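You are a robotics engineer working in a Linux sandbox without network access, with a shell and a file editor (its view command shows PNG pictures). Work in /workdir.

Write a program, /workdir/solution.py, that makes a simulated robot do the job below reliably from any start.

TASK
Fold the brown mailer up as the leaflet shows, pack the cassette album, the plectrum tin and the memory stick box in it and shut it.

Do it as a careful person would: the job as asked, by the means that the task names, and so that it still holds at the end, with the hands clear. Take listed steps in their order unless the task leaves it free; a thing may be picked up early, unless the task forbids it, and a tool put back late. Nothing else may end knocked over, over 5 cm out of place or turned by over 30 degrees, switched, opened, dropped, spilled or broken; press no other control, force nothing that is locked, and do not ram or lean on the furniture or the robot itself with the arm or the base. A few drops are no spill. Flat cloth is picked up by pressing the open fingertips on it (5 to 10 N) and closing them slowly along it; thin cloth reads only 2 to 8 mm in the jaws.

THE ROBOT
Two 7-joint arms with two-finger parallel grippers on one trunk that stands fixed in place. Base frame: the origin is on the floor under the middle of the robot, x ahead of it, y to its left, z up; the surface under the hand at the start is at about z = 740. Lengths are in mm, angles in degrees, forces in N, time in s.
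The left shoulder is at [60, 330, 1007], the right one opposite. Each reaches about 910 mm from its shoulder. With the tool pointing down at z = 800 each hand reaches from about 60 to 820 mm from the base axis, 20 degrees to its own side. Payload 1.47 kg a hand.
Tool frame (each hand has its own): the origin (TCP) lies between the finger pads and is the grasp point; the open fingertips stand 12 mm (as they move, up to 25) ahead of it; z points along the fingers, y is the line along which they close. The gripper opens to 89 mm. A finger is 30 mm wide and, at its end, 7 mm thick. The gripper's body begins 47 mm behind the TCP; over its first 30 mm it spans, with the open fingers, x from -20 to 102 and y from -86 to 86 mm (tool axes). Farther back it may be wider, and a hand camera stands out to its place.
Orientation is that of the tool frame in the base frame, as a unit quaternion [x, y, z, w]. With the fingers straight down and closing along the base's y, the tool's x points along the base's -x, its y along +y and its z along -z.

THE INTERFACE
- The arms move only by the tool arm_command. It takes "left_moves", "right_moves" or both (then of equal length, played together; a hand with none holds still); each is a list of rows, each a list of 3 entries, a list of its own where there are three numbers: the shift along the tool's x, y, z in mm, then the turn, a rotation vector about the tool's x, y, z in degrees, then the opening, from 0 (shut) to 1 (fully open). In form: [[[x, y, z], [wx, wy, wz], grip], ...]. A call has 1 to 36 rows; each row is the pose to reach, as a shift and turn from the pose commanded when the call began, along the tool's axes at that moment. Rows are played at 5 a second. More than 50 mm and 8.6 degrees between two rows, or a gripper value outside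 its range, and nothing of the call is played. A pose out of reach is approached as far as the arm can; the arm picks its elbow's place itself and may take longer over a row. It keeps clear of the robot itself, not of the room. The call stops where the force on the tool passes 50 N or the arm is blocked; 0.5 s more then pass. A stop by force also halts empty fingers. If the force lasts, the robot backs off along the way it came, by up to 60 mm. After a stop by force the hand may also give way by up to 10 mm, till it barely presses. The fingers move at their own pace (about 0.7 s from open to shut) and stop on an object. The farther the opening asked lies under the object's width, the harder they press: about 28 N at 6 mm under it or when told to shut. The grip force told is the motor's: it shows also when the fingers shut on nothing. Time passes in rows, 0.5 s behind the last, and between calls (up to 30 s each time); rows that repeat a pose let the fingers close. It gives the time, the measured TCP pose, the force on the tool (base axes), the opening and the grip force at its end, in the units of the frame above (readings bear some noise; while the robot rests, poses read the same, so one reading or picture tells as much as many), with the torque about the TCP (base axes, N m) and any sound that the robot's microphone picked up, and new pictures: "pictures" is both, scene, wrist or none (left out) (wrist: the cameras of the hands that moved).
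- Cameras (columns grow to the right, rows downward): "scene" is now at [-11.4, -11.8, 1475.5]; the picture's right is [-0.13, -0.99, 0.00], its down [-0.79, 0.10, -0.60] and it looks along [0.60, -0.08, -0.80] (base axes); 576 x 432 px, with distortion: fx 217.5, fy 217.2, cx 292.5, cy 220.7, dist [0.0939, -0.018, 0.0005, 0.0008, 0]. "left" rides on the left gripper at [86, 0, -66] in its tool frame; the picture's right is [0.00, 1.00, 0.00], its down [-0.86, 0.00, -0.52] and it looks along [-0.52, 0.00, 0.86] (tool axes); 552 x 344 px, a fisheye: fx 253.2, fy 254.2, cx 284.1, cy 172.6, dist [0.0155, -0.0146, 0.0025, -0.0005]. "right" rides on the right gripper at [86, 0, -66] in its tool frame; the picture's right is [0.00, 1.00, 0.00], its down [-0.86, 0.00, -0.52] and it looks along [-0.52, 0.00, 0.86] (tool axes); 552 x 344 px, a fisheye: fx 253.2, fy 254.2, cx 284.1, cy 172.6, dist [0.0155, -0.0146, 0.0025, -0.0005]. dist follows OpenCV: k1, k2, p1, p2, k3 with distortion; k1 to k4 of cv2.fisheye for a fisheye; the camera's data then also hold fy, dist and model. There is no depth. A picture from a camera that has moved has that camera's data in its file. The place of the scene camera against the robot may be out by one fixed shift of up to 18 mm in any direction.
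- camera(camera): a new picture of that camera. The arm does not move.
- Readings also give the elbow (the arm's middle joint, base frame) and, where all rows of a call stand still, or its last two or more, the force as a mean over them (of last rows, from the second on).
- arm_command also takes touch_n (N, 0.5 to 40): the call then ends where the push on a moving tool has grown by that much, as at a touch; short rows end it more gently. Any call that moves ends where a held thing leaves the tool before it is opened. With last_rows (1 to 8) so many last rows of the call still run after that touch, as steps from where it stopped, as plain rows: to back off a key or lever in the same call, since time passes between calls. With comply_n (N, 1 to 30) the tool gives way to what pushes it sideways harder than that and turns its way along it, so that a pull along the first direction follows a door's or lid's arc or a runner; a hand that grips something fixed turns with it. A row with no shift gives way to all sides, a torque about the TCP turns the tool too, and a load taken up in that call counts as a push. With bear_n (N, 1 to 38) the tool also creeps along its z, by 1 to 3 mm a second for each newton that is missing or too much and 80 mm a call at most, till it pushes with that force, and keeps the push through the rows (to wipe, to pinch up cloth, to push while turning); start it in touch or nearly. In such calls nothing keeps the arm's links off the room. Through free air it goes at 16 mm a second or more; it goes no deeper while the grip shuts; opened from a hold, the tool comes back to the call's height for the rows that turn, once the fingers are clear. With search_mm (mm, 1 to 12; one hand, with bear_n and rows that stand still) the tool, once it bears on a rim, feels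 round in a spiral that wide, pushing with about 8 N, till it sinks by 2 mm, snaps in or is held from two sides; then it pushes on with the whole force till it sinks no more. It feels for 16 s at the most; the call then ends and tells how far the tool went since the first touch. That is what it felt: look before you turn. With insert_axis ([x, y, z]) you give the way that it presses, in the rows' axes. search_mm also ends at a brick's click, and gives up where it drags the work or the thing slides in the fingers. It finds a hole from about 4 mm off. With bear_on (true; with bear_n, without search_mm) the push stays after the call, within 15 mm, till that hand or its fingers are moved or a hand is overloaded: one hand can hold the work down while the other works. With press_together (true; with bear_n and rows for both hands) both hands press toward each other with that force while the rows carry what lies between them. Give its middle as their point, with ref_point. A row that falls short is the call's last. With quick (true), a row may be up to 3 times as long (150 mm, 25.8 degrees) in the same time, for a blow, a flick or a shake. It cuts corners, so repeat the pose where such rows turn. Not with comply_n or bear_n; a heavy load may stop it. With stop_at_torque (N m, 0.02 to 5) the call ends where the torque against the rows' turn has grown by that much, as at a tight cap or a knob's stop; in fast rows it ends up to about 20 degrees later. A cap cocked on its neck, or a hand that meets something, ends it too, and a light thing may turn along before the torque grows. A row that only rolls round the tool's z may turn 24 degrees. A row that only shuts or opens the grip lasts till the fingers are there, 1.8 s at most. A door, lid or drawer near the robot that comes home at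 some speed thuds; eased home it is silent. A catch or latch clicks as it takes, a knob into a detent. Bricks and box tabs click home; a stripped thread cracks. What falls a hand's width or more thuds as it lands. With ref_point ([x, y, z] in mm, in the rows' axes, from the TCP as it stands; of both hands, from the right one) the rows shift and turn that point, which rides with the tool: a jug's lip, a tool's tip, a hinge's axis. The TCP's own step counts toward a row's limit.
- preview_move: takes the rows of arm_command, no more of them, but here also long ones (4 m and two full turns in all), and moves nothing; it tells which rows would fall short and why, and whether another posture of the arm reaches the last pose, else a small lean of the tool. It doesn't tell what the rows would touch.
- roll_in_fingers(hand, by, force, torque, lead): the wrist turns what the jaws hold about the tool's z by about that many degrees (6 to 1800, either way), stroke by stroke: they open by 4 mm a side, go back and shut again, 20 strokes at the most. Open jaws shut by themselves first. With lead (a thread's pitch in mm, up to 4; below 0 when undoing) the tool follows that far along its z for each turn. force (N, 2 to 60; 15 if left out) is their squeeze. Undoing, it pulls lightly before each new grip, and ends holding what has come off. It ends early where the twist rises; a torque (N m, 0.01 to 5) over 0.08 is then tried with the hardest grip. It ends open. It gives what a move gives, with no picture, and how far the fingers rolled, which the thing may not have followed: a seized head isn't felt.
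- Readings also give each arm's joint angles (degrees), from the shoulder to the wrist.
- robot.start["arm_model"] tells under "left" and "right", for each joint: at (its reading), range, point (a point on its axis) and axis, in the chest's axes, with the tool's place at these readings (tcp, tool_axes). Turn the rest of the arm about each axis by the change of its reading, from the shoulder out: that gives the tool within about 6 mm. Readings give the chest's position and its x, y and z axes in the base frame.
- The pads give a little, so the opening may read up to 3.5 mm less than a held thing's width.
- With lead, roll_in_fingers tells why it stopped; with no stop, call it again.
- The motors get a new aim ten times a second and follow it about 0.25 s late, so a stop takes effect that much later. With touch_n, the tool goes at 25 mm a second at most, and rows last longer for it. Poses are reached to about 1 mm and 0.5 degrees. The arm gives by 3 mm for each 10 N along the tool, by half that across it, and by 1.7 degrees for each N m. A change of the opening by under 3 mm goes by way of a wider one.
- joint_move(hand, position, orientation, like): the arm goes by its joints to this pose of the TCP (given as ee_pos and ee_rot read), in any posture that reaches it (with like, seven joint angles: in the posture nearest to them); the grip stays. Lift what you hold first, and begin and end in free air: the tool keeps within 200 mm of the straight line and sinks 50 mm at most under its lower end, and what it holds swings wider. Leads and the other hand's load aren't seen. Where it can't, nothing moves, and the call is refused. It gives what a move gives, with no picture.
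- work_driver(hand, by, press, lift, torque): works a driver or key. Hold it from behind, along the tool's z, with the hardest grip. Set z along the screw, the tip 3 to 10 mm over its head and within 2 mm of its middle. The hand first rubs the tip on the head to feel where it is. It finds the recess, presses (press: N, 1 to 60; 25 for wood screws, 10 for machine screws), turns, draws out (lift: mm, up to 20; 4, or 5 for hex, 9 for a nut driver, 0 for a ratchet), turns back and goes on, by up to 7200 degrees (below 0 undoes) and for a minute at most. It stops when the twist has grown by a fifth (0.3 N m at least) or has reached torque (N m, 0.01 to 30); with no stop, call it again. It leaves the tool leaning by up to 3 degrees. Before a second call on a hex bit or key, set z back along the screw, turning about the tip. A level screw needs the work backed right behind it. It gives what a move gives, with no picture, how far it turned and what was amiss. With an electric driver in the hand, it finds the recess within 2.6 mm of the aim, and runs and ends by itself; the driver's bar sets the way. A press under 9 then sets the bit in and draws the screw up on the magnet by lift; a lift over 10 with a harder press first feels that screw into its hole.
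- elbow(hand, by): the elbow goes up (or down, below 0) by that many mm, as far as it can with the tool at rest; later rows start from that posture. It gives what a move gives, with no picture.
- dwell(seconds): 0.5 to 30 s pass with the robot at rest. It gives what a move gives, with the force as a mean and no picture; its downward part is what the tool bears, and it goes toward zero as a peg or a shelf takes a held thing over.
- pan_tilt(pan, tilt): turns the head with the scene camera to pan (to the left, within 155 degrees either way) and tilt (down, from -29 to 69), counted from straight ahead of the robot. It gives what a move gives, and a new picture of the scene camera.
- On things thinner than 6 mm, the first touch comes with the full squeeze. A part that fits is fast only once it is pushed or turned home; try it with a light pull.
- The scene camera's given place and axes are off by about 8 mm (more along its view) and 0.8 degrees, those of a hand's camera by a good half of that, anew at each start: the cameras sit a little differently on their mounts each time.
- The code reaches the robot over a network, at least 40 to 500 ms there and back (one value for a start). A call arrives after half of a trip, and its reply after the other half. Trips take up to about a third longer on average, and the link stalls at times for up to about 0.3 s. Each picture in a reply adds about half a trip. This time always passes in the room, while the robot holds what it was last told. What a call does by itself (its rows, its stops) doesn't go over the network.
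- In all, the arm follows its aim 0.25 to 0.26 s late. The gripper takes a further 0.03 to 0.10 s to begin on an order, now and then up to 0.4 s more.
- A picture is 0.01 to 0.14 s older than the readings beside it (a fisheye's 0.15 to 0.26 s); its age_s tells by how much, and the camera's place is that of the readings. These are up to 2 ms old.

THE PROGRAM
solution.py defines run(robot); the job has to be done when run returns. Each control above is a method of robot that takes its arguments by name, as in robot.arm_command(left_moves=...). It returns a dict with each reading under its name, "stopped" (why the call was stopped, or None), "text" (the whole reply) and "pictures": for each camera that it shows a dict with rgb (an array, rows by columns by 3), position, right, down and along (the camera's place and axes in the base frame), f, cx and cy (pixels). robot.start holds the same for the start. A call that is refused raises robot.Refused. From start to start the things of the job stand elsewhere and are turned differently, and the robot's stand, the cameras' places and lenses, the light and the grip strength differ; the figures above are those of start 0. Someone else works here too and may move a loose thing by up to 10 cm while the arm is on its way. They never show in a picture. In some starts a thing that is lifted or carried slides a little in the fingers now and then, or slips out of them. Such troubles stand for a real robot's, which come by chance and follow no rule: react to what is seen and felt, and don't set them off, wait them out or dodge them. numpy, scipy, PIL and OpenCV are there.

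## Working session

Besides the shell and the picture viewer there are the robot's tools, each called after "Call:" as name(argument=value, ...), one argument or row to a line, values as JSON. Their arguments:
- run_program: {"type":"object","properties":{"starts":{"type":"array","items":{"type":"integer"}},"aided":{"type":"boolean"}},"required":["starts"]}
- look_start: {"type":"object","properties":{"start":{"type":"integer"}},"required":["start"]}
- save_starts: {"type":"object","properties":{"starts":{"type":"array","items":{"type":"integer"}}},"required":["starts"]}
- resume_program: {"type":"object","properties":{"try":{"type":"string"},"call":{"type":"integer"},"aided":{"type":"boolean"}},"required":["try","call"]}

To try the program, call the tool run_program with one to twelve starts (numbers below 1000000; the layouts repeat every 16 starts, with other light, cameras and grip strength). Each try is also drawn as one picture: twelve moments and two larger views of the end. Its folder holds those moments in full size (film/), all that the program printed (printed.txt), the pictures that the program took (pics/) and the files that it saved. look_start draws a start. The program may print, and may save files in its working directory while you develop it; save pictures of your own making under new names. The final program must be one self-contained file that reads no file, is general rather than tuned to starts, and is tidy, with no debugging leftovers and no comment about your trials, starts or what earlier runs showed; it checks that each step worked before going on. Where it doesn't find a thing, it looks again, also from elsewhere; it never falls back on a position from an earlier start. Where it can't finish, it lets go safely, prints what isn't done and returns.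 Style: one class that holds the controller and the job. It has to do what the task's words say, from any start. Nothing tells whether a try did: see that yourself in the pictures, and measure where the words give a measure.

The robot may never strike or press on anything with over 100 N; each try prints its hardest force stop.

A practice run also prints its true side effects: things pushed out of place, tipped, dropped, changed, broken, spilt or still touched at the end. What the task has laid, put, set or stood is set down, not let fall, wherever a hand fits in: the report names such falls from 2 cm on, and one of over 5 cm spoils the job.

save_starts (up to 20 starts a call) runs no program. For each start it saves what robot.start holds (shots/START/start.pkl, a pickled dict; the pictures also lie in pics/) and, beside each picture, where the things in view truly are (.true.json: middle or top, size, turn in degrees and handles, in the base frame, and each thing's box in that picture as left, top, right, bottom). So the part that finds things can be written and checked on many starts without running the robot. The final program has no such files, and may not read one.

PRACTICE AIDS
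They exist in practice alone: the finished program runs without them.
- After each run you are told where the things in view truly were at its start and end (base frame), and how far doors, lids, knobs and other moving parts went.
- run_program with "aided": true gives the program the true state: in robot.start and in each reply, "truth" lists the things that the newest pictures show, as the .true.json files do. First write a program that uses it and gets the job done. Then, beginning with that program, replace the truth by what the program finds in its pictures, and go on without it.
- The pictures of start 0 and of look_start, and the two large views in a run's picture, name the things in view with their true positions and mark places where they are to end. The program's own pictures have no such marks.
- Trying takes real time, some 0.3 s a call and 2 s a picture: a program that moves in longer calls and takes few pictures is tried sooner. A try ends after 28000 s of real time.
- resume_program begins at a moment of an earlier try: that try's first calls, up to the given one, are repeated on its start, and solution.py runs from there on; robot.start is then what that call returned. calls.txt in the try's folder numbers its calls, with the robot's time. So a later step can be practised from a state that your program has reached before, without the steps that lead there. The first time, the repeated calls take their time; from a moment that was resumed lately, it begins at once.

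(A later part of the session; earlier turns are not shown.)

Call:
run_program(
  starts=[14],
  aided=true,
)

```text
start 14: the program crashed; ended at 601 s after 270 calls; force stops 0; side effects: order box left front ear is still touched; picture: runs/058_start14/film.png
truly, at the start (base frame, mm): brown mailer middle [479.0, -59.0, 741.0], turned -74.0 degrees; cassette album middle [657.0, 246.0, 774.0], turned -42.0 degrees; brown mailer inside top [482.0, -58.0, 743.0], turned -74.0 degrees; plectrum tin middle [677.0, -274.0, 748.0], turned -96.0 degrees; memory stick box middle [436.0, -316.0, 748.0], turned 82.0 degrees; brown mailer right inner wall middle [537.0, -257.0, 741.0], turned to 0.0 degrees (shut 90.0, open 0.0); brown mailer right wall top middle [526.0, -219.0, 741.0], turned to 0.0 degrees (shut 90.0, open 0.0); brown mailer right outer wall middle [514.0, -180.0, 741.0], turned to -0.0 degrees (shut 90.0, open 0.0); yellow-dot piano key middle [590.0, -448.0, 748.0], turned -90.0 degrees; brown mailer right back ear middle [599.0, -138.0, 741.0], turned to 0.0 degrees (shut 90.0, open 0.0); brown mailer right front ear middle [421.0, -191.0, 741.0], turned to -0.0 degrees (shut 90.0, open 0.0); black piano key middle [610.0, -503.0, 753.0], turned -92.0 degrees; brown mailer left wall top middle [432.0, 101.0, 741.0], turned to 0.0 degrees (shut 90.0, open 0.0); green-dot piano key middle [420.0, -440.0, 748.0], turned -88.0 degrees; brown mailer left inner wall middle [420.0, 140.0, 741.0], turned to 0.0 degrees (shut 90.0, open 0.0); brown mailer left outer wall middle [443.0, 62.0, 741.0], turned to -0.0 degrees (shut 90.0, open 0.0)
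truly, at the end (base frame, mm): brown mailer middle [450.0, 7.0, 741.0], turned -86.0 degrees; cassette album middle [657.0, 246.0, 774.0], turned -42.0 degrees; brown mailer inside top [454.0, 7.0, 743.0], turned -86.0 degrees; plectrum tin middle [677.0, -274.0, 748.0], turned -96.0 degrees; memory stick box middle [436.0, -316.0, 748.0], turned 82.0 degrees; brown mailer left front ear middle [410.0, 94.0, 779.0], turned to 78.3 degrees (shut 90.0, open 0.0); brown mailer left outer wall middle [442.0, 133.0, 742.0], turned to 0.4 degrees (shut 90.0, open 0.0); brown mailer left wall top middle [440.0, 173.0, 742.0], turned to 1.0 degrees (shut 90.0, open 0.0); brown mailer front wall middle [391.0, 3.0, 779.0], turned to 85.4 degrees (shut 90.0, open 0.0); brown mailer left back ear middle [534.0, 123.0, 751.0], turned to 0.1 degrees (shut 90.0, open 0.0); brown mailer left inner wall middle [437.0, 210.0, 759.0], turned to 24.7 degrees (shut 90.0, open 0.0); brown mailer back wall middle [543.0, 13.0, 751.0], turned to 15.4 degrees (shut 90.0, open 0.0); brown mailer left lid wing middle [615.0, 92.0, 807.0], turned to 95.4 degrees (shut 90.0, open 0.0); brown mailer right front ear middle [421.0, -84.0, 779.0], turned to 81.7 degrees (shut 90.0, open 0.0); brown mailer lid middle [630.0, 18.0, 781.0], turned to 5.3 degrees (shut 90.0, open 0.0); brown mailer right outer wall middle [458.0, -119.0, 741.0], turned to -0.0 degrees (shut 90.0, open 0.0)
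truly, parts that move: brown mailer right inner wall turns from 90 (shut) to 0 (open) degrees: 0 at the start, -0.1 to 0.7 on the way, 0.5 at the end; brown mailer right wall top turns from 90 (shut) to 0 (open) degrees: 0 at the start, 0 to 1.3 on the way, 0.9 at the end; brown mailer right outer wall turns from 90 (shut) to 0 (open) degrees: -0 at the start, -0.1 to 0.7 on the way, -0 at the end; brown mailer right back ear turns from 90 (shut) to 0 (open) degrees: 0 at the start, -1.3 to 1 on the way, 0.9 at the end; brown mailer right front ear turns from 90 (shut) to 0 (open) degrees: -0 at the start, -25.1 to 149 on the way, 81.7 at the end; brown mailer left wall top turns from 90 (shut) to 0 (open) degrees: 0 at the start, 0 to 5.2 on the way, 1 at the end; brown mailer left inner wall turns from 90 (shut) to 0 (open) degrees: 0 at the start, -0.1 to 53.5 on the way, 24.7 at the end; brown mailer left outer wall turns from 90 (shut) to 0 (open) degrees: -0 at the start, -0.1 to 0.8 on the way, 0.4 at the end
3 scene t=10 err [4.7 1.  1.7]
3 place [483.7 -58.  -72.3] [433.7  32.  -90.3] 0.6 10
13 height 739.7 [-124.9    0.     3. ] [124.4  -0.1   3. ]
14 slid [ 4.5 -0.1 12. ] [ 5.   2.2 13.2]
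31 calibrated t=70 err [ 0.5 -0.7  0.6]
36 flat t=77 [444.0, 11.0, 742.0] -86.0 0 {}
48 pry -10.1 [ 9.5 -2.5  2.9] [157.7 194.9   1.2]
49 top [10.2 -3.3  6.4] [143.  195.2  42.1]
63 wing t=144 [444.0, 11.0, 742.0] -85.0 0 {}
77 pry -11.2 [-9.9 -2.1  2.6] [-156.2  194.2    0.3]
78 top [-2.9 -0.4  1.2] [-135.2  195.    38.7]
92 wing t=215 [444.0, 12.0, 742.0] -86.0 0 {}
102 pry -4.0 [  1.  -10.3   7.1] [  20.4 -146.1    0.3]
103 top [  0.5 -13.3   6.9] [  21.3 -128.9   48.6]
112 pried front t=258 [444.0, 12.0, 741.0] -86.0 0 {}
136 back t=313 [445.0, 14.0, 742.0] -84.0 0 {'lw': 95.7, 'rw': 90.5}
157 front t=358 [451.0, 16.0, 742.0] -82.0 0 {'b': 38.1, 'f': 87.5, 'lfe': -11.1, 'l': 5.9, 'rfe': -11.1}
178 right ears t=408 [454.0, 17.0, 751.0] -82.0 10 {'f': 78.7, 'rfe': 86.9, 'rr': 1.5}
201 left ears t=462 [454.0, 17.0, 742.0] -82.0 0 {'b': 10.9, 'f': 77.6, 'lfe': 86.1, 'rbe': 1.0}
214 nudged t=481 [456.0, 17.0, 751.0] -83.0 9 {}
225 pry -6.7 [-13.4   0.1   4.5] [-258.4    0.8    0.3]
226 top [-7.9 -2.8 10.1] [-224.5    0.9   61.6]
235 pried left t=524 [456.0, 17.0, 752.0] -83.0 10 {'lr': 24.9, 'rfe': 81.5}
239 ear top [ 0.4 -0.4 -7.8]
247 ear held t=550 [456.0, 17.0, 752.0] -83.0 10 {'b': 13.4, 'f': 87.8}
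253 d [-0.2 -0.1  0.2] [-0.4 -0.1  0.1] 8.4 0.0
256 load [ 1.1  1.8 27. ] [-84.3 -10.   11.7]
266 left rolled t=592 [452.0, 7.0, 754.0] -86.0 12 {'lfe': 77.6}
Traceback (most recent call last):
  File "solution.py", line 974, in run
    j.hold_wall(-1); j.pry('right',np.array([166.7,0,0]),U,77.3,tool(U),55); j.lift('right'); L('pried right',False); j.roll_side(1); j.let_go('left'); L('right rolled')
    ~~~~~~~~~~~^^^^
  File "solution.py", line 811, in hold_wall
    self.hold_down(HAND[s], [85 * s, -10, WALL + CARD], tool(s * U, s * U, 25))
    ~~~~~~~~~~~~~~^^^^^^^^^^^^^^^^^^^^^^^^^^^^^^^^^^^^^^^^^^^^^^^^^^^^^^^^^^^^^
  File "solution.py", line 382, in hold_down
    raise RuntimeError('the holding hand met nothing')
RuntimeError: the holding hand met nothing
```

```bash
cd /workdir; ls; wc -l src/*.py; cat mk.sh; cat x3.py
```

```text
__pycache__
cam.py
clear.py
d1.py
d2.py
d3.py
g.py
kin.py
lib.py
mk.sh
mock.py
model.py
o1.py
o2.py
o3.py
o4.py
off.py
old
ops.py
pics
runs
shots
solution.py
src
start0
tools_view.py
v
x1.py
x2.py
x3.py
  207 src/arm.py
   71 src/dev.py
  115 src/head.py
  206 src/job.py
   80 src/lid.py
   66 src/optics.py
    0 src/pack.py
   94 src/place.py
  123 src/see.py
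  962 total
#!/bin/sh
cat src/head.py src/optics.py src/arm.py src/see.py src/place.py src/job.py src/pack.py src/lid.py src/dev.py "$@" > solution.py; python3 -m py_compile solution.py
def run(robot):
    j=Dev(robot); L=j.tlook
    for h in SIDE: j.park(h,400)
    v=j.view('scene'); j.search(v,range(-180,180,4)); j.fit([v]); j.err('scene'); j.record('map')
    j.slide_blank(j.plan_slide(v)); j.calibrate(); j.err('calibrated'); j.record('calibrate'); L('flat')
    for s in (1,-1): j.fold_wing(s); L('wing')
    j.pry_front(); L('pried front'); j.raise_back(); L('back')
    j.hold_side(-1); j.raise_front(); j.park('right'); L('front',False)
    j.tuck_ear(1,-1); j.tuck_ear(1,1); j.let_go('left'); L('right ears')
    j.hold_side(1); j.tuck_ear(-1,-1); j.tuck_ear(-1,1); j.park('left'); L('left ears',False); j.straighten_front(); j.let_go('right'); L('nudged')
    j.pry_side(-1); L('pried left'); j.hold_back_ear(1); L('ear held',False); j.roll_side(-1); j.let_go('right'); L('left rolled')
    j.hold_wall(-1); j.pry('right',np.array([166.7,0,0]),U,77.3,tool(U),55); j.lift('right'); L('pried right',False); j.roll_side(1); j.let_go('left'); L('right rolled')
    j.raise_lid(); L('raised'); j.raise_lid(); L('raised')
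    j.hold_box(); L('held',False); j.bend_flap(); j.lift('right',280); j.park('right'); L('bent',False); j.shut_lid(); j.let_go('left'); L('shut')
```

```bash
cd /workdir; cat src/head.py src/optics.py src/arm.py
```

```text
"""Folds the brown mailer, packs the three things in it and shuts it.

Most places are given in the mailer's own frame: the origin lies on the table
under the middle of the base panel, u runs to the right, v toward the lid and
w up. Lengths are in mm, angles in degrees, forces in N.
"""
import cv2
import numpy as np
from scipy.ndimage import binary_dilation
from scipy.optimize import least_squares
from scipy.spatial.transform import Rotation

U, V, W = np.eye(3)
HAND = {1: 'right', -1: 'left'}          # the hand that works on each side
SIDE = {'right': 1, 'left': -1}
OPEN = 89.0                              # widest opening of the jaws
CLEAR = 210.0                            # fingertip height for travel
CARD = 3.0                               # thickness of the card
MID = CARD / 2                           # the creases lie in its middle
WALL = 75.0                              # height of the walls
HALF_DEPTH = 56.5                        # creases of the front and back wall
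CELL = 4.0                               # size of a cell in maps of the table
MAP = np.moveaxis(np.mgrid[100:1000:CELL, -700:700:CELL], 0, -1)
MOUNT_ERROR = {'scene': [15] * 3 + [1] * 3, 'left': [5] * 3 + [0.5] * 3, 'right': [5] * 3 + [0.5] * 3}
SET_TIME = 5.0                           # a crease held this long keeps more of its fold


def sin(degrees):
    return np.sin(np.radians(degrees))


def cos(degrees):
    return np.cos(np.radians(degrees))


def unit(vector):
    vector = np.asarray(vector, float)
    return vector / np.linalg.norm(vector)


def rot(axis, degrees):
    return Rotation.from_rotvec(unit(axis) * np.radians(degrees)).as_matrix()


def pose(position, rotation):
    matrix = np.eye(4)
    matrix[:3, :3], matrix[:3, 3] = rotation, position
    return matrix


def apply(matrix, points):
    return np.asarray(points, float) @ matrix[:3, :3].T + matrix[:3, 3]


def tool(camera, toward=U, lean=0.0):
    """Tool axes: fingers down, wrist leaning one way, hand camera on one side."""
    z = -sin(lean) * unit(toward) - cos(lean) * W
    x = unit(camera - z * (z @ camera))
    return np.column_stack([x, np.cross(z, x), z])


def ahead(opening):
    """How far the fingertips stand ahead of the TCP."""
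    return np.sqrt(55 ** 2 - (opening / 2 - 9) ** 2) - 29.9


def crease(point, axis, degrees):
    turn, point = rot(axis, degrees), np.array([*point, MID])
    return pose(point - turn @ point, turn)


def panels(folds):
    """Each panel's placement and flat outline for a dict of fold angles."""
    def angle(name):
        return folds.get(name, 0.0)

    def mirrored(points, s, f=1):
        return [(s * u, f * v) for u, v in points]

    def strip(half, near, far):
        return [(-half, near), (half, near), (half, far), (-half, far)]

    ear = [(85, 60), (133, 60), (137, 64), (137, 114), (112, 128), (85, 130)]
    wing = [(77, 133), (97, 138), (118, 150), (133, 165), (144.5, 181), (144.5, 211), (77, 234)]
    flap = [(73.5, 241.5), (73.5, 290), (67, 305), (52, 311.5)]
    found = {'base': (np.eye(4), strip(88, -HALF_DEPTH, HALF_DEPTH))}
    for f, wall in ((-1, 'front'), (1, 'back')):
        place = crease((0, f * HALF_DEPTH), f * U, angle(wall))
        found[wall] = place, strip(85, f * HALF_DEPTH, f * (HALF_DEPTH + WALL))
        for s, side in HAND.items():
            name = f'{side} {wall} ear'
            found[name] = place @ crease((s * 85, 0), -s * V, angle(name)), mirrored(ear, s, f)
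    lid = found['back'][0] @ crease((0, 131.5), U, angle('lid'))
    found['lid'] = lid, strip(77, 131.5, 241.5)
    found['flap'] = lid @ crease((0, 241.5), U, angle('flap')), flap + mirrored(flap[::-1], -1)
    for s, side in HAND.items():
        roll = angle(f'{side} roll') / 2
        outer = crease((s * 88.2, 0), -s * V, angle(f'{side} outer'))
        top = outer @ crease((s * 163.3, 0), -s * V, roll)
        found[f'{side} wing'] = (lid @ crease((s * 77, 0), -s * V, angle(f'{side} wing')),
                                 mirrored(wing, s))
        found[f'{side} outer'] = outer, mirrored([(88, -58), (163.3, -58), (163.3, 58), (88, 58)], s)
        found[f'{side} top'] = top, mirrored([(163.3, -54), (170.1, -54), (170.1, 54), (163.3, 54)], s)
        found[f'{side} inner'] = (top @ crease((s * 170.1, 0), -s * V, roll),
                                  mirrored([(170.1, -54), (244, -51), (244, 51), (170.1, 54)], s))
    return found


def against(folds, name, u, v, axes, gap=0.0):
    """Where the shut fingertips stand to touch a panel's outer face at (u, v)."""
    place = panels(folds)[name][0]
    normal = -place[:3, 2]
    x, y, z = np.abs(axes.T @ normal)
    return apply(place, [u, v, 0]) + normal * (15 * x + max(4 * y, 7 * y - 2 * z) + gap)


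def project(view, points):
    """Pixels at which a camera sees points of the base frame."""
    x, y, z = np.moveaxis((points - view['place'][:3, 3]) @ view['place'][:3, :3], -1, 0)
    k = view['dist']
    if view['model'] == 'fisheye':
        radius = np.hypot(x, y) + 1e-9
        angle = np.arctan2(radius, z)
        scale = angle * np.polyval([*k[3::-1], 1], angle ** 2) / radius
        x, y = x * scale, y * scale
    else:
        x, y = x / np.maximum(z, 1), y / np.maximum(z, 1)
        square = np.minimum(x * x + y * y, 4)
        scale = np.polyval([k[4], k[1], k[0], 1], square)
        x, y = (x * scale + 2 * k[2] * x * y + k[3] * (square + 2 * x * x),
                y * scale + 2 * k[3] * x * y + k[2] * (square + 2 * y * y))
    return np.stack([view['f'] * x + view['cx'], view['fy'] * y + view['cy']], -1)


def sample(image, pixels):
    """The image's values at a grid of pixels; nan outside the picture."""
    pixels = pixels.astype(np.float32)
    return cv2.remap(image, pixels[..., 0], pixels[..., 1], cv2.INTER_LINEAR, borderValue=(np.nan,) * 3)


def brownness(rgb):
    """About 0 for greys and 1 for the card, in light or shade."""
    return 4 * (rgb[..., 0] - rgb[..., 2]) / (rgb.sum(-1) + 30)


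def rim(outline, spacing, inset=0.0):
    """Points along a convex outline, and the outward direction at each."""
    corners, points, normals = np.array(outline, float), [], []
    for start, end in zip(corners, np.roll(corners, -1, 0)):
        length = np.linalg.norm(end - start)
        normal = np.array([end[1] - start[1], start[0] - end[0]]) / length
        normal *= np.sign(normal @ (start - corners.mean(0)))
        count = max(1, round((length - 2 * inset) / spacing))
        parts = (inset + (np.arange(count) + 0.5) * (length - 2 * inset) / count) / length
        points.append(start + parts[:, None] * (end - start))
        normals.append(np.tile(normal, (count, 1)))
    return np.vstack(points), np.vstack(normals)


def first_hit(placed, eye, points):
    """The index of the first panel on the ray through each point; -1 for none."""
    nearest, found = np.full(len(points), np.inf), np.full(len(points), -1)
    for index, (place, outline) in enumerate(placed):
        origin, rays = (eye - place[:3, 3]) @ place[:3, :3], (points - eye) @ place[:3, :3]
        reach = (MID - origin[2]) / (rays[:, 2] + 1e-9)
        corners = np.array(outline, float)
        sides = np.roll(corners, -1, 0) - corners
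        offsets = (origin[:2] + reach[:, None] * rays[:, :2])[:, None] - corners
        turns = sides[:, 0] * offsets[..., 1] - sides[:, 1] * offsets[..., 0]
        hit = ((turns >= 0).all(1) | (turns <= 0).all(1)) & (reach > 0) & (reach < nearest)
        nearest[hit], found[hit] = reach[hit], index
    return found


def level(x, y, yaw, z):
    return pose([x, y, z], rot(W, yaw))


def heading(matrix):
    return np.degrees(np.arctan2(matrix[1, 0], matrix[0, 0]))


class MailerJob:
    """The controller of both arms, the seeing and the steps of the job."""

    def __init__(self, robot):
        self.robot = robot
        self.last = robot.start
        self.model = robot.start['arm_model']
        self.chest = pose(robot.start['chest position'], np.array(robot.start['chest axes']).T)
        self.aim = {hand: self.measured(hand) for hand in SIDE}
        self.grip = {hand: OPEN for hand in SIDE}
        self.frame = level(380, 0, -90, 740)     # the mailer's frame in the base frame
        self.mounts = {camera: np.zeros(6) for camera in MOUNT_ERROR}
        self.folds = {}                  # fold angles as last seen
        self.clicks = 0                  # clicks heard so far

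    # ------------------------------------------------------------ kinematics

    def shoulder(self, hand):
        return apply(self.chest, self.model[hand]['point'][0])

    def forward(self, hand, joints):
        """The TCP's pose and the joints' places and axes."""
        model, chain, points, axes = self.model[hand], self.chest, [], []
        directions = np.array([unit(axis) for axis in model['axis']])
        turns = Rotation.from_rotvec(directions * np.radians(joints - model['at'])[:, None])
        for point, axis, turn in zip(np.array(model['point']), directions, turns.as_matrix()):
            points.append(apply(chain, point))
            axes.append(chain[:3, :3] @ axis)
            chain = chain @ pose(point - turn @ point, turn)
        return chain @ pose(model['tcp'], np.array(model['tool_axes']).T), np.array(points), np.array(axes)

    def inverse(self, hand, goal, joints):
        """Joint angles for a pose, elbow up, and by how much they miss it."""
        low, high = np.array(self.model[hand]['range']).T
        joints = np.array(joints, float)
        for count in range(60):
            tcp, points, axes = self.forward(hand, joints)
            error = np.r_[(goal[:3, 3] - tcp[:3, 3]) / 300,
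                          Rotation.from_matrix(goal[:3, :3] @ tcp[:3, :3].T).as_rotvec()]
            jacobian = np.vstack([np.cross(axes, tcp[:3, 3] - points).T / 300, axes.T])
            solver = jacobian.T @ np.linalg.inv(jacobian @ jacobian.T + 1e-3 * np.eye(6))
            upright = np.zeros(7)
            upright[2] = -0.15 * np.radians(joints[2]) * (count < 35)
            step = np.degrees(solver @ (error - jacobian @ upright) + upright)
            step *= min(1, 20 / (np.abs(step).max() + 1e-9))
            joints = np.clip(joints + step, low + 4, high - 4)
            if np.abs(step).max() < 0.02:
                break
        return joints, 300 * np.linalg.norm(error)

    def posture(self, hand, goal):
        """The plainest posture that reaches a pose, and by how much it misses."""
        wrist = goal[:3, 3] - 240 * goal[:3, 2] - self.shoulder(hand)
        heading = -SIDE[hand] * np.degrees(np.arctan2(wrist[1], wrist[0]))
        tried = [self.inverse(hand, goal, [-heading, 0, 0, 90, 0, bend, roll])
                 for bend in (80, 20) for roll in (0, 110, -110)]

        def cost(solution):
            q, miss = solution
            return 50 * miss + abs(q[2]) + 0.5 * abs(q[4]) + 0.2 * abs(q[6]) + max(0, 20 - q[5])
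        return min(tried, key=cost)

    # ---------------------------------------------------------------- motion

    def measured(self, hand):
        return pose(self.last[f'{hand}_ee_pos'], Rotation.from_quat(self.last[f'{hand}_ee_rot']).as_matrix())

    def force(self, hand):
        """Force on the tool, in the mailer's axes."""
        return self.frame[:3, :3].T @ self.last.get(f'{hand}_mean force', self.last[f'{hand}_force'])

    def fingertip(self, hand):
        """Where the fingertips are, in the mailer's frame."""
        reach = ahead(max(0.0, self.last[f'{hand}_opening']))
        return apply(np.linalg.inv(self.frame) @ self.measured(hand), reach * W)

    def at(self, point, axes, opening=0.0):
        """The TCP pose that puts the fingertips at a point of the mailer's frame."""
        return self.frame @ pose(np.asarray(point, float) - ahead(opening) * axes[:, 2], axes)

    def shifted(self, hand, shift):
        goal = self.aim[hand].copy()
        goal[:3, 3] += self.frame[:3, :3] @ shift
        return goal

    def call(self, control, **arguments):
        """Uses a control of the robot; tells whether it was stopped."""
        try:
            self.last = control(**arguments)
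        except self.robot.Refused as refusal:
            raise RuntimeError(f'a move was refused: {refusal}') from None
        self.clicks += sum(line.count('click') for line in self.last['text'].splitlines() if line.startswith('heard'))
        if self.last['stopped']:
            self.aim = {hand: self.measured(hand) for hand in SIDE}
        return bool(self.last['stopped'])

    def move_both(self, paths, step=30, turn=7, rest=0, openings=None, **options):
        """Takes each hand along straight lines through its list of poses.

        An opening is one value for a hand's whole path or one for each pose.
        """
        rows = {hand: [] for hand in paths}
        start = {hand: self.aim[hand] for hand in paths}
        grips = {hand: np.broadcast_to((openings or {}).get(hand, self.grip[hand]), len(paths[hand]))
                 for hand in paths}
        for index, goals in enumerate(zip(*paths.values())):
            changes = {hand: (goal[:3, 3] - start[hand][:3, 3],
                              Rotation.from_matrix(start[hand][:3, :3].T @ goal[:3, :3]).as_rotvec())
                       for hand, goal in zip(paths, goals)}
            count = max(max(np.linalg.norm(shift) / step, np.degrees(np.linalg.norm(twist)) / turn, 1)
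                        for shift, twist in changes.values())
            for hand, (shift, twist) in changes.items():
                for part in np.linspace(0, 1, int(np.ceil(count)) + 1)[1:]:
                    turned = start[hand][:3, :3] @ Rotation.from_rotvec(part * twist).as_matrix()
                    rows[hand].append((pose(start[hand][:3, 3] + part * shift, turned), grips[hand][index]))
                start[hand] = rows[hand][-1][0]
        for listed in rows.values():
            listed += listed[-1:] * rest
        for first in range(0, max(map(len, rows.values())), 36):
            moves = {}
            for hand, listed in rows.items():
                steps = [(np.linalg.inv(self.aim[hand]) @ goal, grip) for goal, grip in listed[first:first + 36]]
                moves[f'{hand}_moves'] = [
                    [each[:3, 3].tolist(), Rotation.from_matrix(each[:3, :3]).as_rotvec(degrees=True).tolist(),
                     float(grip / OPEN)] for each, grip in steps]
                self.aim[hand], self.grip[hand] = listed[first:first + 36][-1]
            if self.call(self.robot.arm_command, **moves, **options):
                if 'touch_n' in options or 'held thing left' in self.last['stopped']:
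                    return True
                raise RuntimeError(f"an arm was stopped: {self.last['stopped']}")
        return False

    def move(self, hand, poses, opening=None, **options):
        """Moves one hand; tells whether a touch or a slip ended the move."""
        return self.move_both({hand: poses}, openings=None if opening is None else {hand: opening}, **options)

    def set_jaws(self, hand, opening):
        if opening != self.grip[hand]:
            self.move(hand, [self.aim[hand]], opening, rest=2)

    def wait(self, seconds):
        self.call(self.robot.dwell, seconds=seconds)

    def lift(self, hand, height=CLEAR):
        rise = height - self.fingertip(hand)[2]
        if rise > 10:
            self.move(hand, [self.shifted(hand, min(rise, 20) * W), self.shifted(hand, rise * W)], step=40)

    def fly(self, hand, goal):
        """Goes through free air to a pose, in the plainest posture."""
        joints, miss = self.posture(hand, goal)
        if miss > 3:
            raise RuntimeError(f'a place is out of the reach of the {hand} arm')
        if self.call(self.robot.joint_move, hand=hand, position=goal[:3, 3].tolist(), like=joints.tolist(),
                     orientation=Rotation.from_matrix(goal[:3, :3]).as_quat().tolist()):
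            raise RuntimeError(f"an arm was stopped: {self.last['stopped']}")
        self.aim[hand] = goal

    def approach(self, hand, point, axes, opening=0.0, height=CLEAR):
        """Up, across and down to a fingertip point."""
        self.lift(hand, height)
        self.fly(hand, self.at([*point[:2], max(height, point[2])], axes, opening))
        if point[2] < height - 70:
            self.move(hand, [self.at(point + 60 * W, axes, opening)], opening, rest=1)
        else:
            self.set_jaws(hand, opening)
        self.move(hand, [self.at(point, axes, opening)], step=12)
        if np.linalg.norm(self.fingertip(hand) - point) > 8:
            self.aim[hand] = self.measured(hand)
            raise RuntimeError(f'the {hand} hand could not get to its place')

    def park(self, hand, out=250):
        """Takes a hand up to its own side, from where its camera sees the mailer."""
        s = SIDE[hand]
        goal = self.at([s * out, 10, 260], tool(s * U, s * U, 20))
        if np.abs(self.aim[hand] - goal)[:3].dot([100, 100, 100, 1]).max() > 25:
            self.lift(hand)
            self.fly(hand, goal)

    def load(self, hand, wanted, present=(0, 0, 0)):
        """Shifts the aim of a hand in touch until it bears the wanted force."""
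        inward = self.frame[:3, :3].T @ (self.shoulder(hand) - self.aim[hand][:3, 3])
        inward = unit(inward * [1, 1, 0])
        across = np.cross(W, inward)
        give = (0.5 * np.outer(inward, inward) + 0.7 * np.outer(across, across) + 0.55 * np.outer(W, W)
                - 0.24 * (np.outer(inward, W) + np.outer(W, inward)))
        missing = wanted - present
        for _ in range(3):
            self.move(hand, [self.shifted(hand, -give @ missing)], step=4, rest=4)
            missing = wanted - self.force(hand)
            if np.linalg.norm(missing) < 2.5:
                break

    def hold_down(self, hand, point, axes, brace=(0, 0, 0)):
        """Presses the shut fingertips on a point of the card and leaves them there."""
        self.park(HAND[-SIDE[hand]])
        corner = 15 * abs(axes[2, 0]) + 5 * abs(axes[2, 1])
        self.approach(hand, np.asarray(point, float) + (corner + 6) * W, axes)
        if not self.move(hand, [self.shifted(hand, -(corner + 14) * W)], step=1.5, touch_n=3):
            raise RuntimeError('the holding hand met nothing')
        self.load(hand, 28 * W + brace)

    def let_go(self, hand):
        """Eases the push of a holding hand off and lifts the hand."""
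        self.move(hand, [self.measured(hand)], step=4)
        self.lift(hand)
```

```bash
cd /workdir; cat src/see.py src/place.py
```

```text
    # ---------------------------------------------------------------- seeing

    def view(self, camera):
        """A new picture, with the camera's place corrected as far as it is known."""
        return self.prepared(camera, self.robot.camera(camera=camera)['pictures'][camera])

    def prepared(self, camera, picture):
        rgb = picture['rgb'].astype(np.float32)
        told = pose(picture['position'], np.column_stack([picture[axis] for axis in ('right', 'down', 'along')]))
        return self.corrected({**picture, 'camera': camera, 'rgb': rgb, 'told': told,
                               'brown': brownness(rgb), 'light': np.log(rgb[..., 0] + 15)}, self.mounts[camera])

    @staticmethod
    def corrected(view, mount):
        turn = Rotation.from_rotvec(mount[3:], degrees=True).as_matrix()
        return {**view, 'place': view['told'] @ pose(mount[:3], turn)}

    def from_above(self, view, image):
        """One of a picture's images as a map of the table's plane."""
        return sample(view[image], project(view, np.dstack([MAP, np.full(MAP.shape[:2], self.frame[2, 3])])))

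    def search(self, view, turns):
        """Finds the mailer's place roughly, trying it turned by these angles; tells how well it fits."""
        brown = np.nan_to_num(np.clip(self.from_above(view, 'brown') * 2 - 0.5, 0, 1))
        eye, best = view['place'][:3, 3], (-1, None)
        reach = int(480 / CELL)
        brown = cv2.copyMakeBorder(brown, *[reach] * 4, cv2.BORDER_CONSTANT)
        for turn in turns:
            frame = self.frame @ pose(0 * W, rot(W, turn))
            shape = np.zeros((2 * reach + 1,) * 2, np.uint8)
            for place, outline in panels(self.folds).values():
                corners = apply(frame @ place, np.c_[outline, [MID] * len(outline)])
                shadow = eye + (corners - eye) * ((frame[2, 3] - eye[2]) / (corners[:, 2:] - eye[2]))
                cv2.fillPoly(shape, [np.int32(np.round((shadow - frame[:3, 3])[:, 1::-1] / CELL + reach))], 1)
            around = cv2.dilate(shape, np.ones((9, 9))) - shape
            scores = cv2.matchTemplate(brown, np.float32(shape / shape.sum() - around / around.sum()), cv2.TM_CCORR)
            if scores.max() > best[0]:
                frame[:2, 3] = MAP[np.unravel_index(scores.argmax(), scores.shape)]
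                best = scores.max(), frame
        self.frame = best[1]
        return best[0]

    def edges(self, view, folds, names=None):
        """Points of the card's edges that a camera should see, against the room or against other card."""
        found = panels(folds)
        placed = [(self.frame @ place, outline) for place, outline in found.values()]
        eye, parts = view['place'][:3, 3], []
        for index, (name, (place, outline)) in enumerate(zip(found, placed)):
            if names is None or name in names:
                flat, out = rim(outline, 6, 2)
                points = apply(place, np.c_[flat, [MID] * len(flat)])
                out = out @ place[:3, :2].T
                across = np.cross(np.cross(out, place[:3, 2]), points - eye)
                across *= np.sign((across * out).sum(1, keepdims=True)) / np.linalg.norm(across, axis=1, keepdims=True)
                face = MID + MID * np.sign(across @ place[:3, 2])
                parts.append((np.full(len(flat), index), np.c_[flat, face], apply(place, np.c_[flat, face]), across))
        owner, flat, points, across = map(np.concatenate, zip(*parts))
        pixel = np.linalg.norm(points - eye, axis=1, keepdims=True) / view['f'] * across
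        inside, outside, beyond = (first_hit(placed, eye, points + step * pixel) for step in (-2.5, 1, 3))
        normals = np.array([place[:3, 2] for place, _ in placed])
        free = (outside < 0) & (beyond < 0)
        upon = (outside >= 0) & (outside == beyond) & (np.abs((normals[owner] * normals[outside]).sum(1)) < 0.85)
        keep = (inside == owner) & (free | upon)
        pixels = project(view, points[keep])
        normal = project(view, (points + pixel)[keep]) - pixels
        return {'owner': owner[keep], 'flat': flat[keep], 'free': free[keep], 'pixels': pixels,
                'normal': normal / np.linalg.norm(normal, axis=1, keepdims=True)}

    @staticmethod
    def contrast(view, edges, reach):
        """How like each edge the picture looks, at steps of half a pixel across it."""
        steps = np.arange(-reach - 1.5, reach + 1.6, 0.5)
        line = edges['pixels'][:, None] + steps[:, None] * edges['normal'][:, None]
        along = edges['normal'][:, None, ::-1] * [1, -1]
        brown, light = (sum(sample(view[image], line + side * along) for side in (-1, 0, 1)) / 3
                        for image in ('brown', 'light'))
        against_room = (brown[:, 1:-5] - brown[:, 5:-1]) * (brown[:, :-6] > 0.45)
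        against_card = np.abs(light[:, 1:-5] - light[:, 5:-1]) * (np.minimum(brown[:, :-6], brown[:, 6:]) > 0.5)
        against_room, against_card = np.nan_to_num([against_room, against_card])
        return np.where((edges['free'] & (against_room.max(1) > 0.2))[:, None], against_room, against_card)

    def matches(self, view, reach):
        """The edges that are found within some pixels of their places, moved to where they are found."""
        edges = self.edges(view, self.folds)
        if not len(edges['owner']):
            return {**edges, 'weight': np.zeros(0), 'miss': np.zeros(0)}
        contrast = self.contrast(view, edges, reach)
        steps = np.arange(-reach, reach + 0.1, 0.5)
        peak = (contrast * np.exp(-(steps / reach) ** 2)).argmax(1)
        near = np.abs(steps - steps[peak, None]) <= 1
        strength = contrast[np.arange(len(peak)), peak]
        share = np.maximum(contrast - 0.6 * strength[:, None], 0) * near + 1e-9
        miss = share @ steps / share.sum(1)
        weight = np.clip(strength / 0.15 - 0.7, 0, 1) * np.where(edges['free'], 1, 0.5) * (np.abs(steps[peak]) < reach)
        return {**edges, 'pixels': edges['pixels'] + miss[:, None] * edges['normal'], 'weight': weight, 'miss': miss}

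    def fit(self, views, names=(), cameras=(), reaches=(5, 3, 2)):
        """Refines the mailer's place, the named folds and the named cameras' mounts on the pictures' edges."""
        expected = np.r_[self.frame[:2, 3], heading(self.frame), [self.folds.get(name, 0) for name in names],
                         np.zeros(6 * len(cameras))]
        spread = np.r_[50, 50, 20, [8] * len(names), np.ravel([MOUNT_ERROR[camera] for camera in cameras])]
        values = np.r_[expected[:3 + len(names)], np.ravel([self.mounts[camera] for camera in cameras])]

        def adopt(values):
            self.frame = level(*values[:3], self.frame[2, 3])
            self.folds.update(zip(names, values[3:]))
            self.mounts.update(zip(cameras, values[3 + len(names):].reshape(-1, 6)))
            return [self.corrected(view, self.mounts[view['camera']]) for view in views]

        def misses(values):
            seen, result = adopt(values), []
            places = self.frame @ np.array([place for place, _ in panels(self.folds).values()])
            for view, edges in zip(seen, found):
                own = places[edges['owner']]
                points = np.einsum('nij,nj->ni', own[:, :3, :3], edges['flat']) + own[:, :3, 3]
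                result.append(((project(view, points) - edges['pixels']) * edges['normal']).sum(1) * edges['weight'])
            return np.r_[np.concatenate(result), (values - expected) / spread]

        for reach in reaches:
            found = [self.matches(view, reach) for view in adopt(values)]
            values = least_squares(misses, values, loss='cauchy', f_scale=reach / 4, x_scale='jac', max_nfev=8).x
        return [self.matches(view, 2) for view in adopt(values)]

    # ------------------------------------------------------------- the table

    def footprint(self, view, margin):
        """The cells of the table's map that the mailer covers or hides."""
        eye, cells = view['place'][:3, 3], np.zeros(MAP.shape[:2], np.uint8)
        for place, outline in panels(self.folds).values():
            corners = apply(self.frame @ place, np.c_[outline, [MID] * len(outline)])
            shadow = eye + (corners - eye) * ((self.frame[2, 3] - eye[2]) / (corners[:, 2:] - eye[2]))
            cv2.fillPoly(cells, [np.int32(np.round((shadow[:, :2] - MAP[0, 0])[:, ::-1] / CELL))], 1)
        return cv2.distanceTransform(1 - cells, cv2.DIST_L2, 5) * CELL <= margin

    def bare_table(self, view):
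        """Maps of the bare table top and of the mailer on it."""
        shade = np.log(cv2.blur(np.nan_to_num(self.from_above(view, 'rgb')), (2, 2)) + 8)
        mailer = self.footprint(view, 14)
        ring = self.footprint(view, 50) & ~mailer
        shade -= np.median(shade[ring], axis=0)
        light = shade.mean(-1)
        even = cv2.morphologyEx(light, cv2.MORPH_GRADIENT, np.ones((3, 3))) < 0.16
        like = np.uint8(even & (np.ptp(shade, axis=-1) < 0.3) & ~mailer)
        labels = cv2.connectedComponents(cv2.morphologyEx(like, cv2.MORPH_OPEN, np.ones((2, 2))), connectivity=4)[1]
        parts = [label for label, count in enumerate(np.bincount(labels[ring]))
                 if label and count > 100 and abs(np.median(light[labels == label])) < 0.35]
        return np.isin(labels, parts), mailer

    def plan_slide(self, view):
        """A free way for the blank to a place within easy reach that leaves room for the hands."""
        bare, mailer = self.bare_table(view)
        top = cv2.fillConvexPoly(np.zeros(bare.shape, np.uint8), cv2.convexHull(cv2.findNonZero(np.uint8(bare))), 1)
        before = cv2.dilate(np.uint8((np.cumsum(top, axis=0) == 0) & top.any(0)), np.ones((5, 1))) > 0
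        things = cv2.morphologyEx(np.uint8(~(bare | mailer | before)), cv2.MORPH_OPEN, np.ones((5, 5)))
        things = cv2.erode(things, np.ones((3, 3)))
        room, support = (cv2.distanceTransform(each, cv2.DIST_L2, 5) * CELL for each in (1 - things, top))
        start = np.array([26, 22, 25])
        grid = np.moveaxis(np.indices(2 * start + 1), 0, -1) - start
        places = grid * [10, 10, 3] + [*self.frame[:2, 3], heading(self.frame)]
        middles, turns = places[..., :2] @ [1, 1j] - MAP[0, 0] @ [1, 1j], np.exp(1j * np.radians(places[..., 2]))

        def least(distances, points):
            found = np.full(turns.shape, np.inf)
            for point in np.array(points) @ [1, 1j]:
                cells = np.round((middles + turns * point) / CELL)
                found = np.minimum(found, distances[np.clip(cells.real.astype(int), 0, len(MAP) - 1),
                                                    np.clip(cells.imag.astype(int), 0, MAP.shape[1] - 1)])
            return found

        around = least(room, np.vstack([rim(outline, 25)[0] for _, outline in panels({}).values()]))
        fingers = least(room, [(s * u, v) for s in HAND for u, v in ((275, -15), (275, 5), (175, 194), (20, -160))])
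        held = least(support, panels({})['base'][1])
        free = (around >= min(around[tuple(start)] - 1, 10)) & (held >= min(held[tuple(start)] - 5, 20))
        steps = np.where(grid.any(-1), np.inf, 0)
        for count in range(1, 45):
            steps[binary_dilation(steps < count, np.ones((3, 3, 3))) & free & (steps > count)] = count
        cost = (((places - [425, -20, -90]) / [40, 90, 16]) ** 2).sum(-1) + steps / 50
        cost += np.maximum(0, 25 - np.minimum(around, fingers)) ** 2 / 20 + np.maximum(0, 65 - held) ** 2 / 300
        way = [grid.reshape(-1, 3)[cost.argmin()]]
        while way[-1].any():
            near = (np.abs(grid - way[-1]).max(-1) == 1) & (steps < steps[tuple(way[-1] + start)])
            way.append(min(grid[near], key=np.linalg.norm))
        self.note('place', places[tuple(start)], places[tuple(way[0] + start)], cost.min(), len(way))
        self.debug = things, top
        return [places[tuple(each + start)] for each in way[::-1]]

    def slide_blank(self, way):
        """Presses a hand on each side of the blank, so learns the table's height, and slides it."""
        for s, hand in HAND.items():
            self.approach(hand, np.array([125.0 * s, 0, 30]), tool(V))
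            if not self.move(hand, [self.shifted(hand, -60 * W)], step=2, touch_n=3):
                raise RuntimeError('the fingers did not meet the blank')
        for hand in SIDE:
            self.load(hand, 12 * W, self.force(hand))
        self.frame[2, 3] += np.mean([self.fingertip(hand)[2] for hand in SIDE]) - CARD
        self.note('height', self.frame[2, 3], self.fingertip('left'), self.fingertip('right'))
        frames = [level(*each, self.frame[2, 3]) for each in way]
        self.move_both({hand: [frame @ np.linalg.inv(self.frame) @ self.aim[hand] for frame in frames]
                        for hand in SIDE}, step=8, turn=2, rest=3)
        self.note('slid', self.force('left'), self.force('right'))
        self.frame = frames[-1]
        self.move_both({hand: [self.measured(hand), self.shifted(hand, 40 * W)] for hand in SIDE}, step=8)

    def calibrate(self):
        """Looks at the flat blank from several sides, and so learns how the cameras sit on their mounts."""
        views = []
        for s, hand in HAND.items():
            self.park(HAND[-s])
            for point, camera in (([50 * s, 70, 210], V), ([20 * s, 90, 250], -s * U)):
                self.lift(hand)
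                self.fly(hand, self.at(point, tool(camera)))
                views.append(self.view(hand))
            self.park(hand)
        views += [self.view(camera) for camera in MOUNT_ERROR]
        self.fit(views, cameras=tuple(MOUNT_ERROR), reaches=(14, 10, 6, 4, 3, 2))
        return views
```

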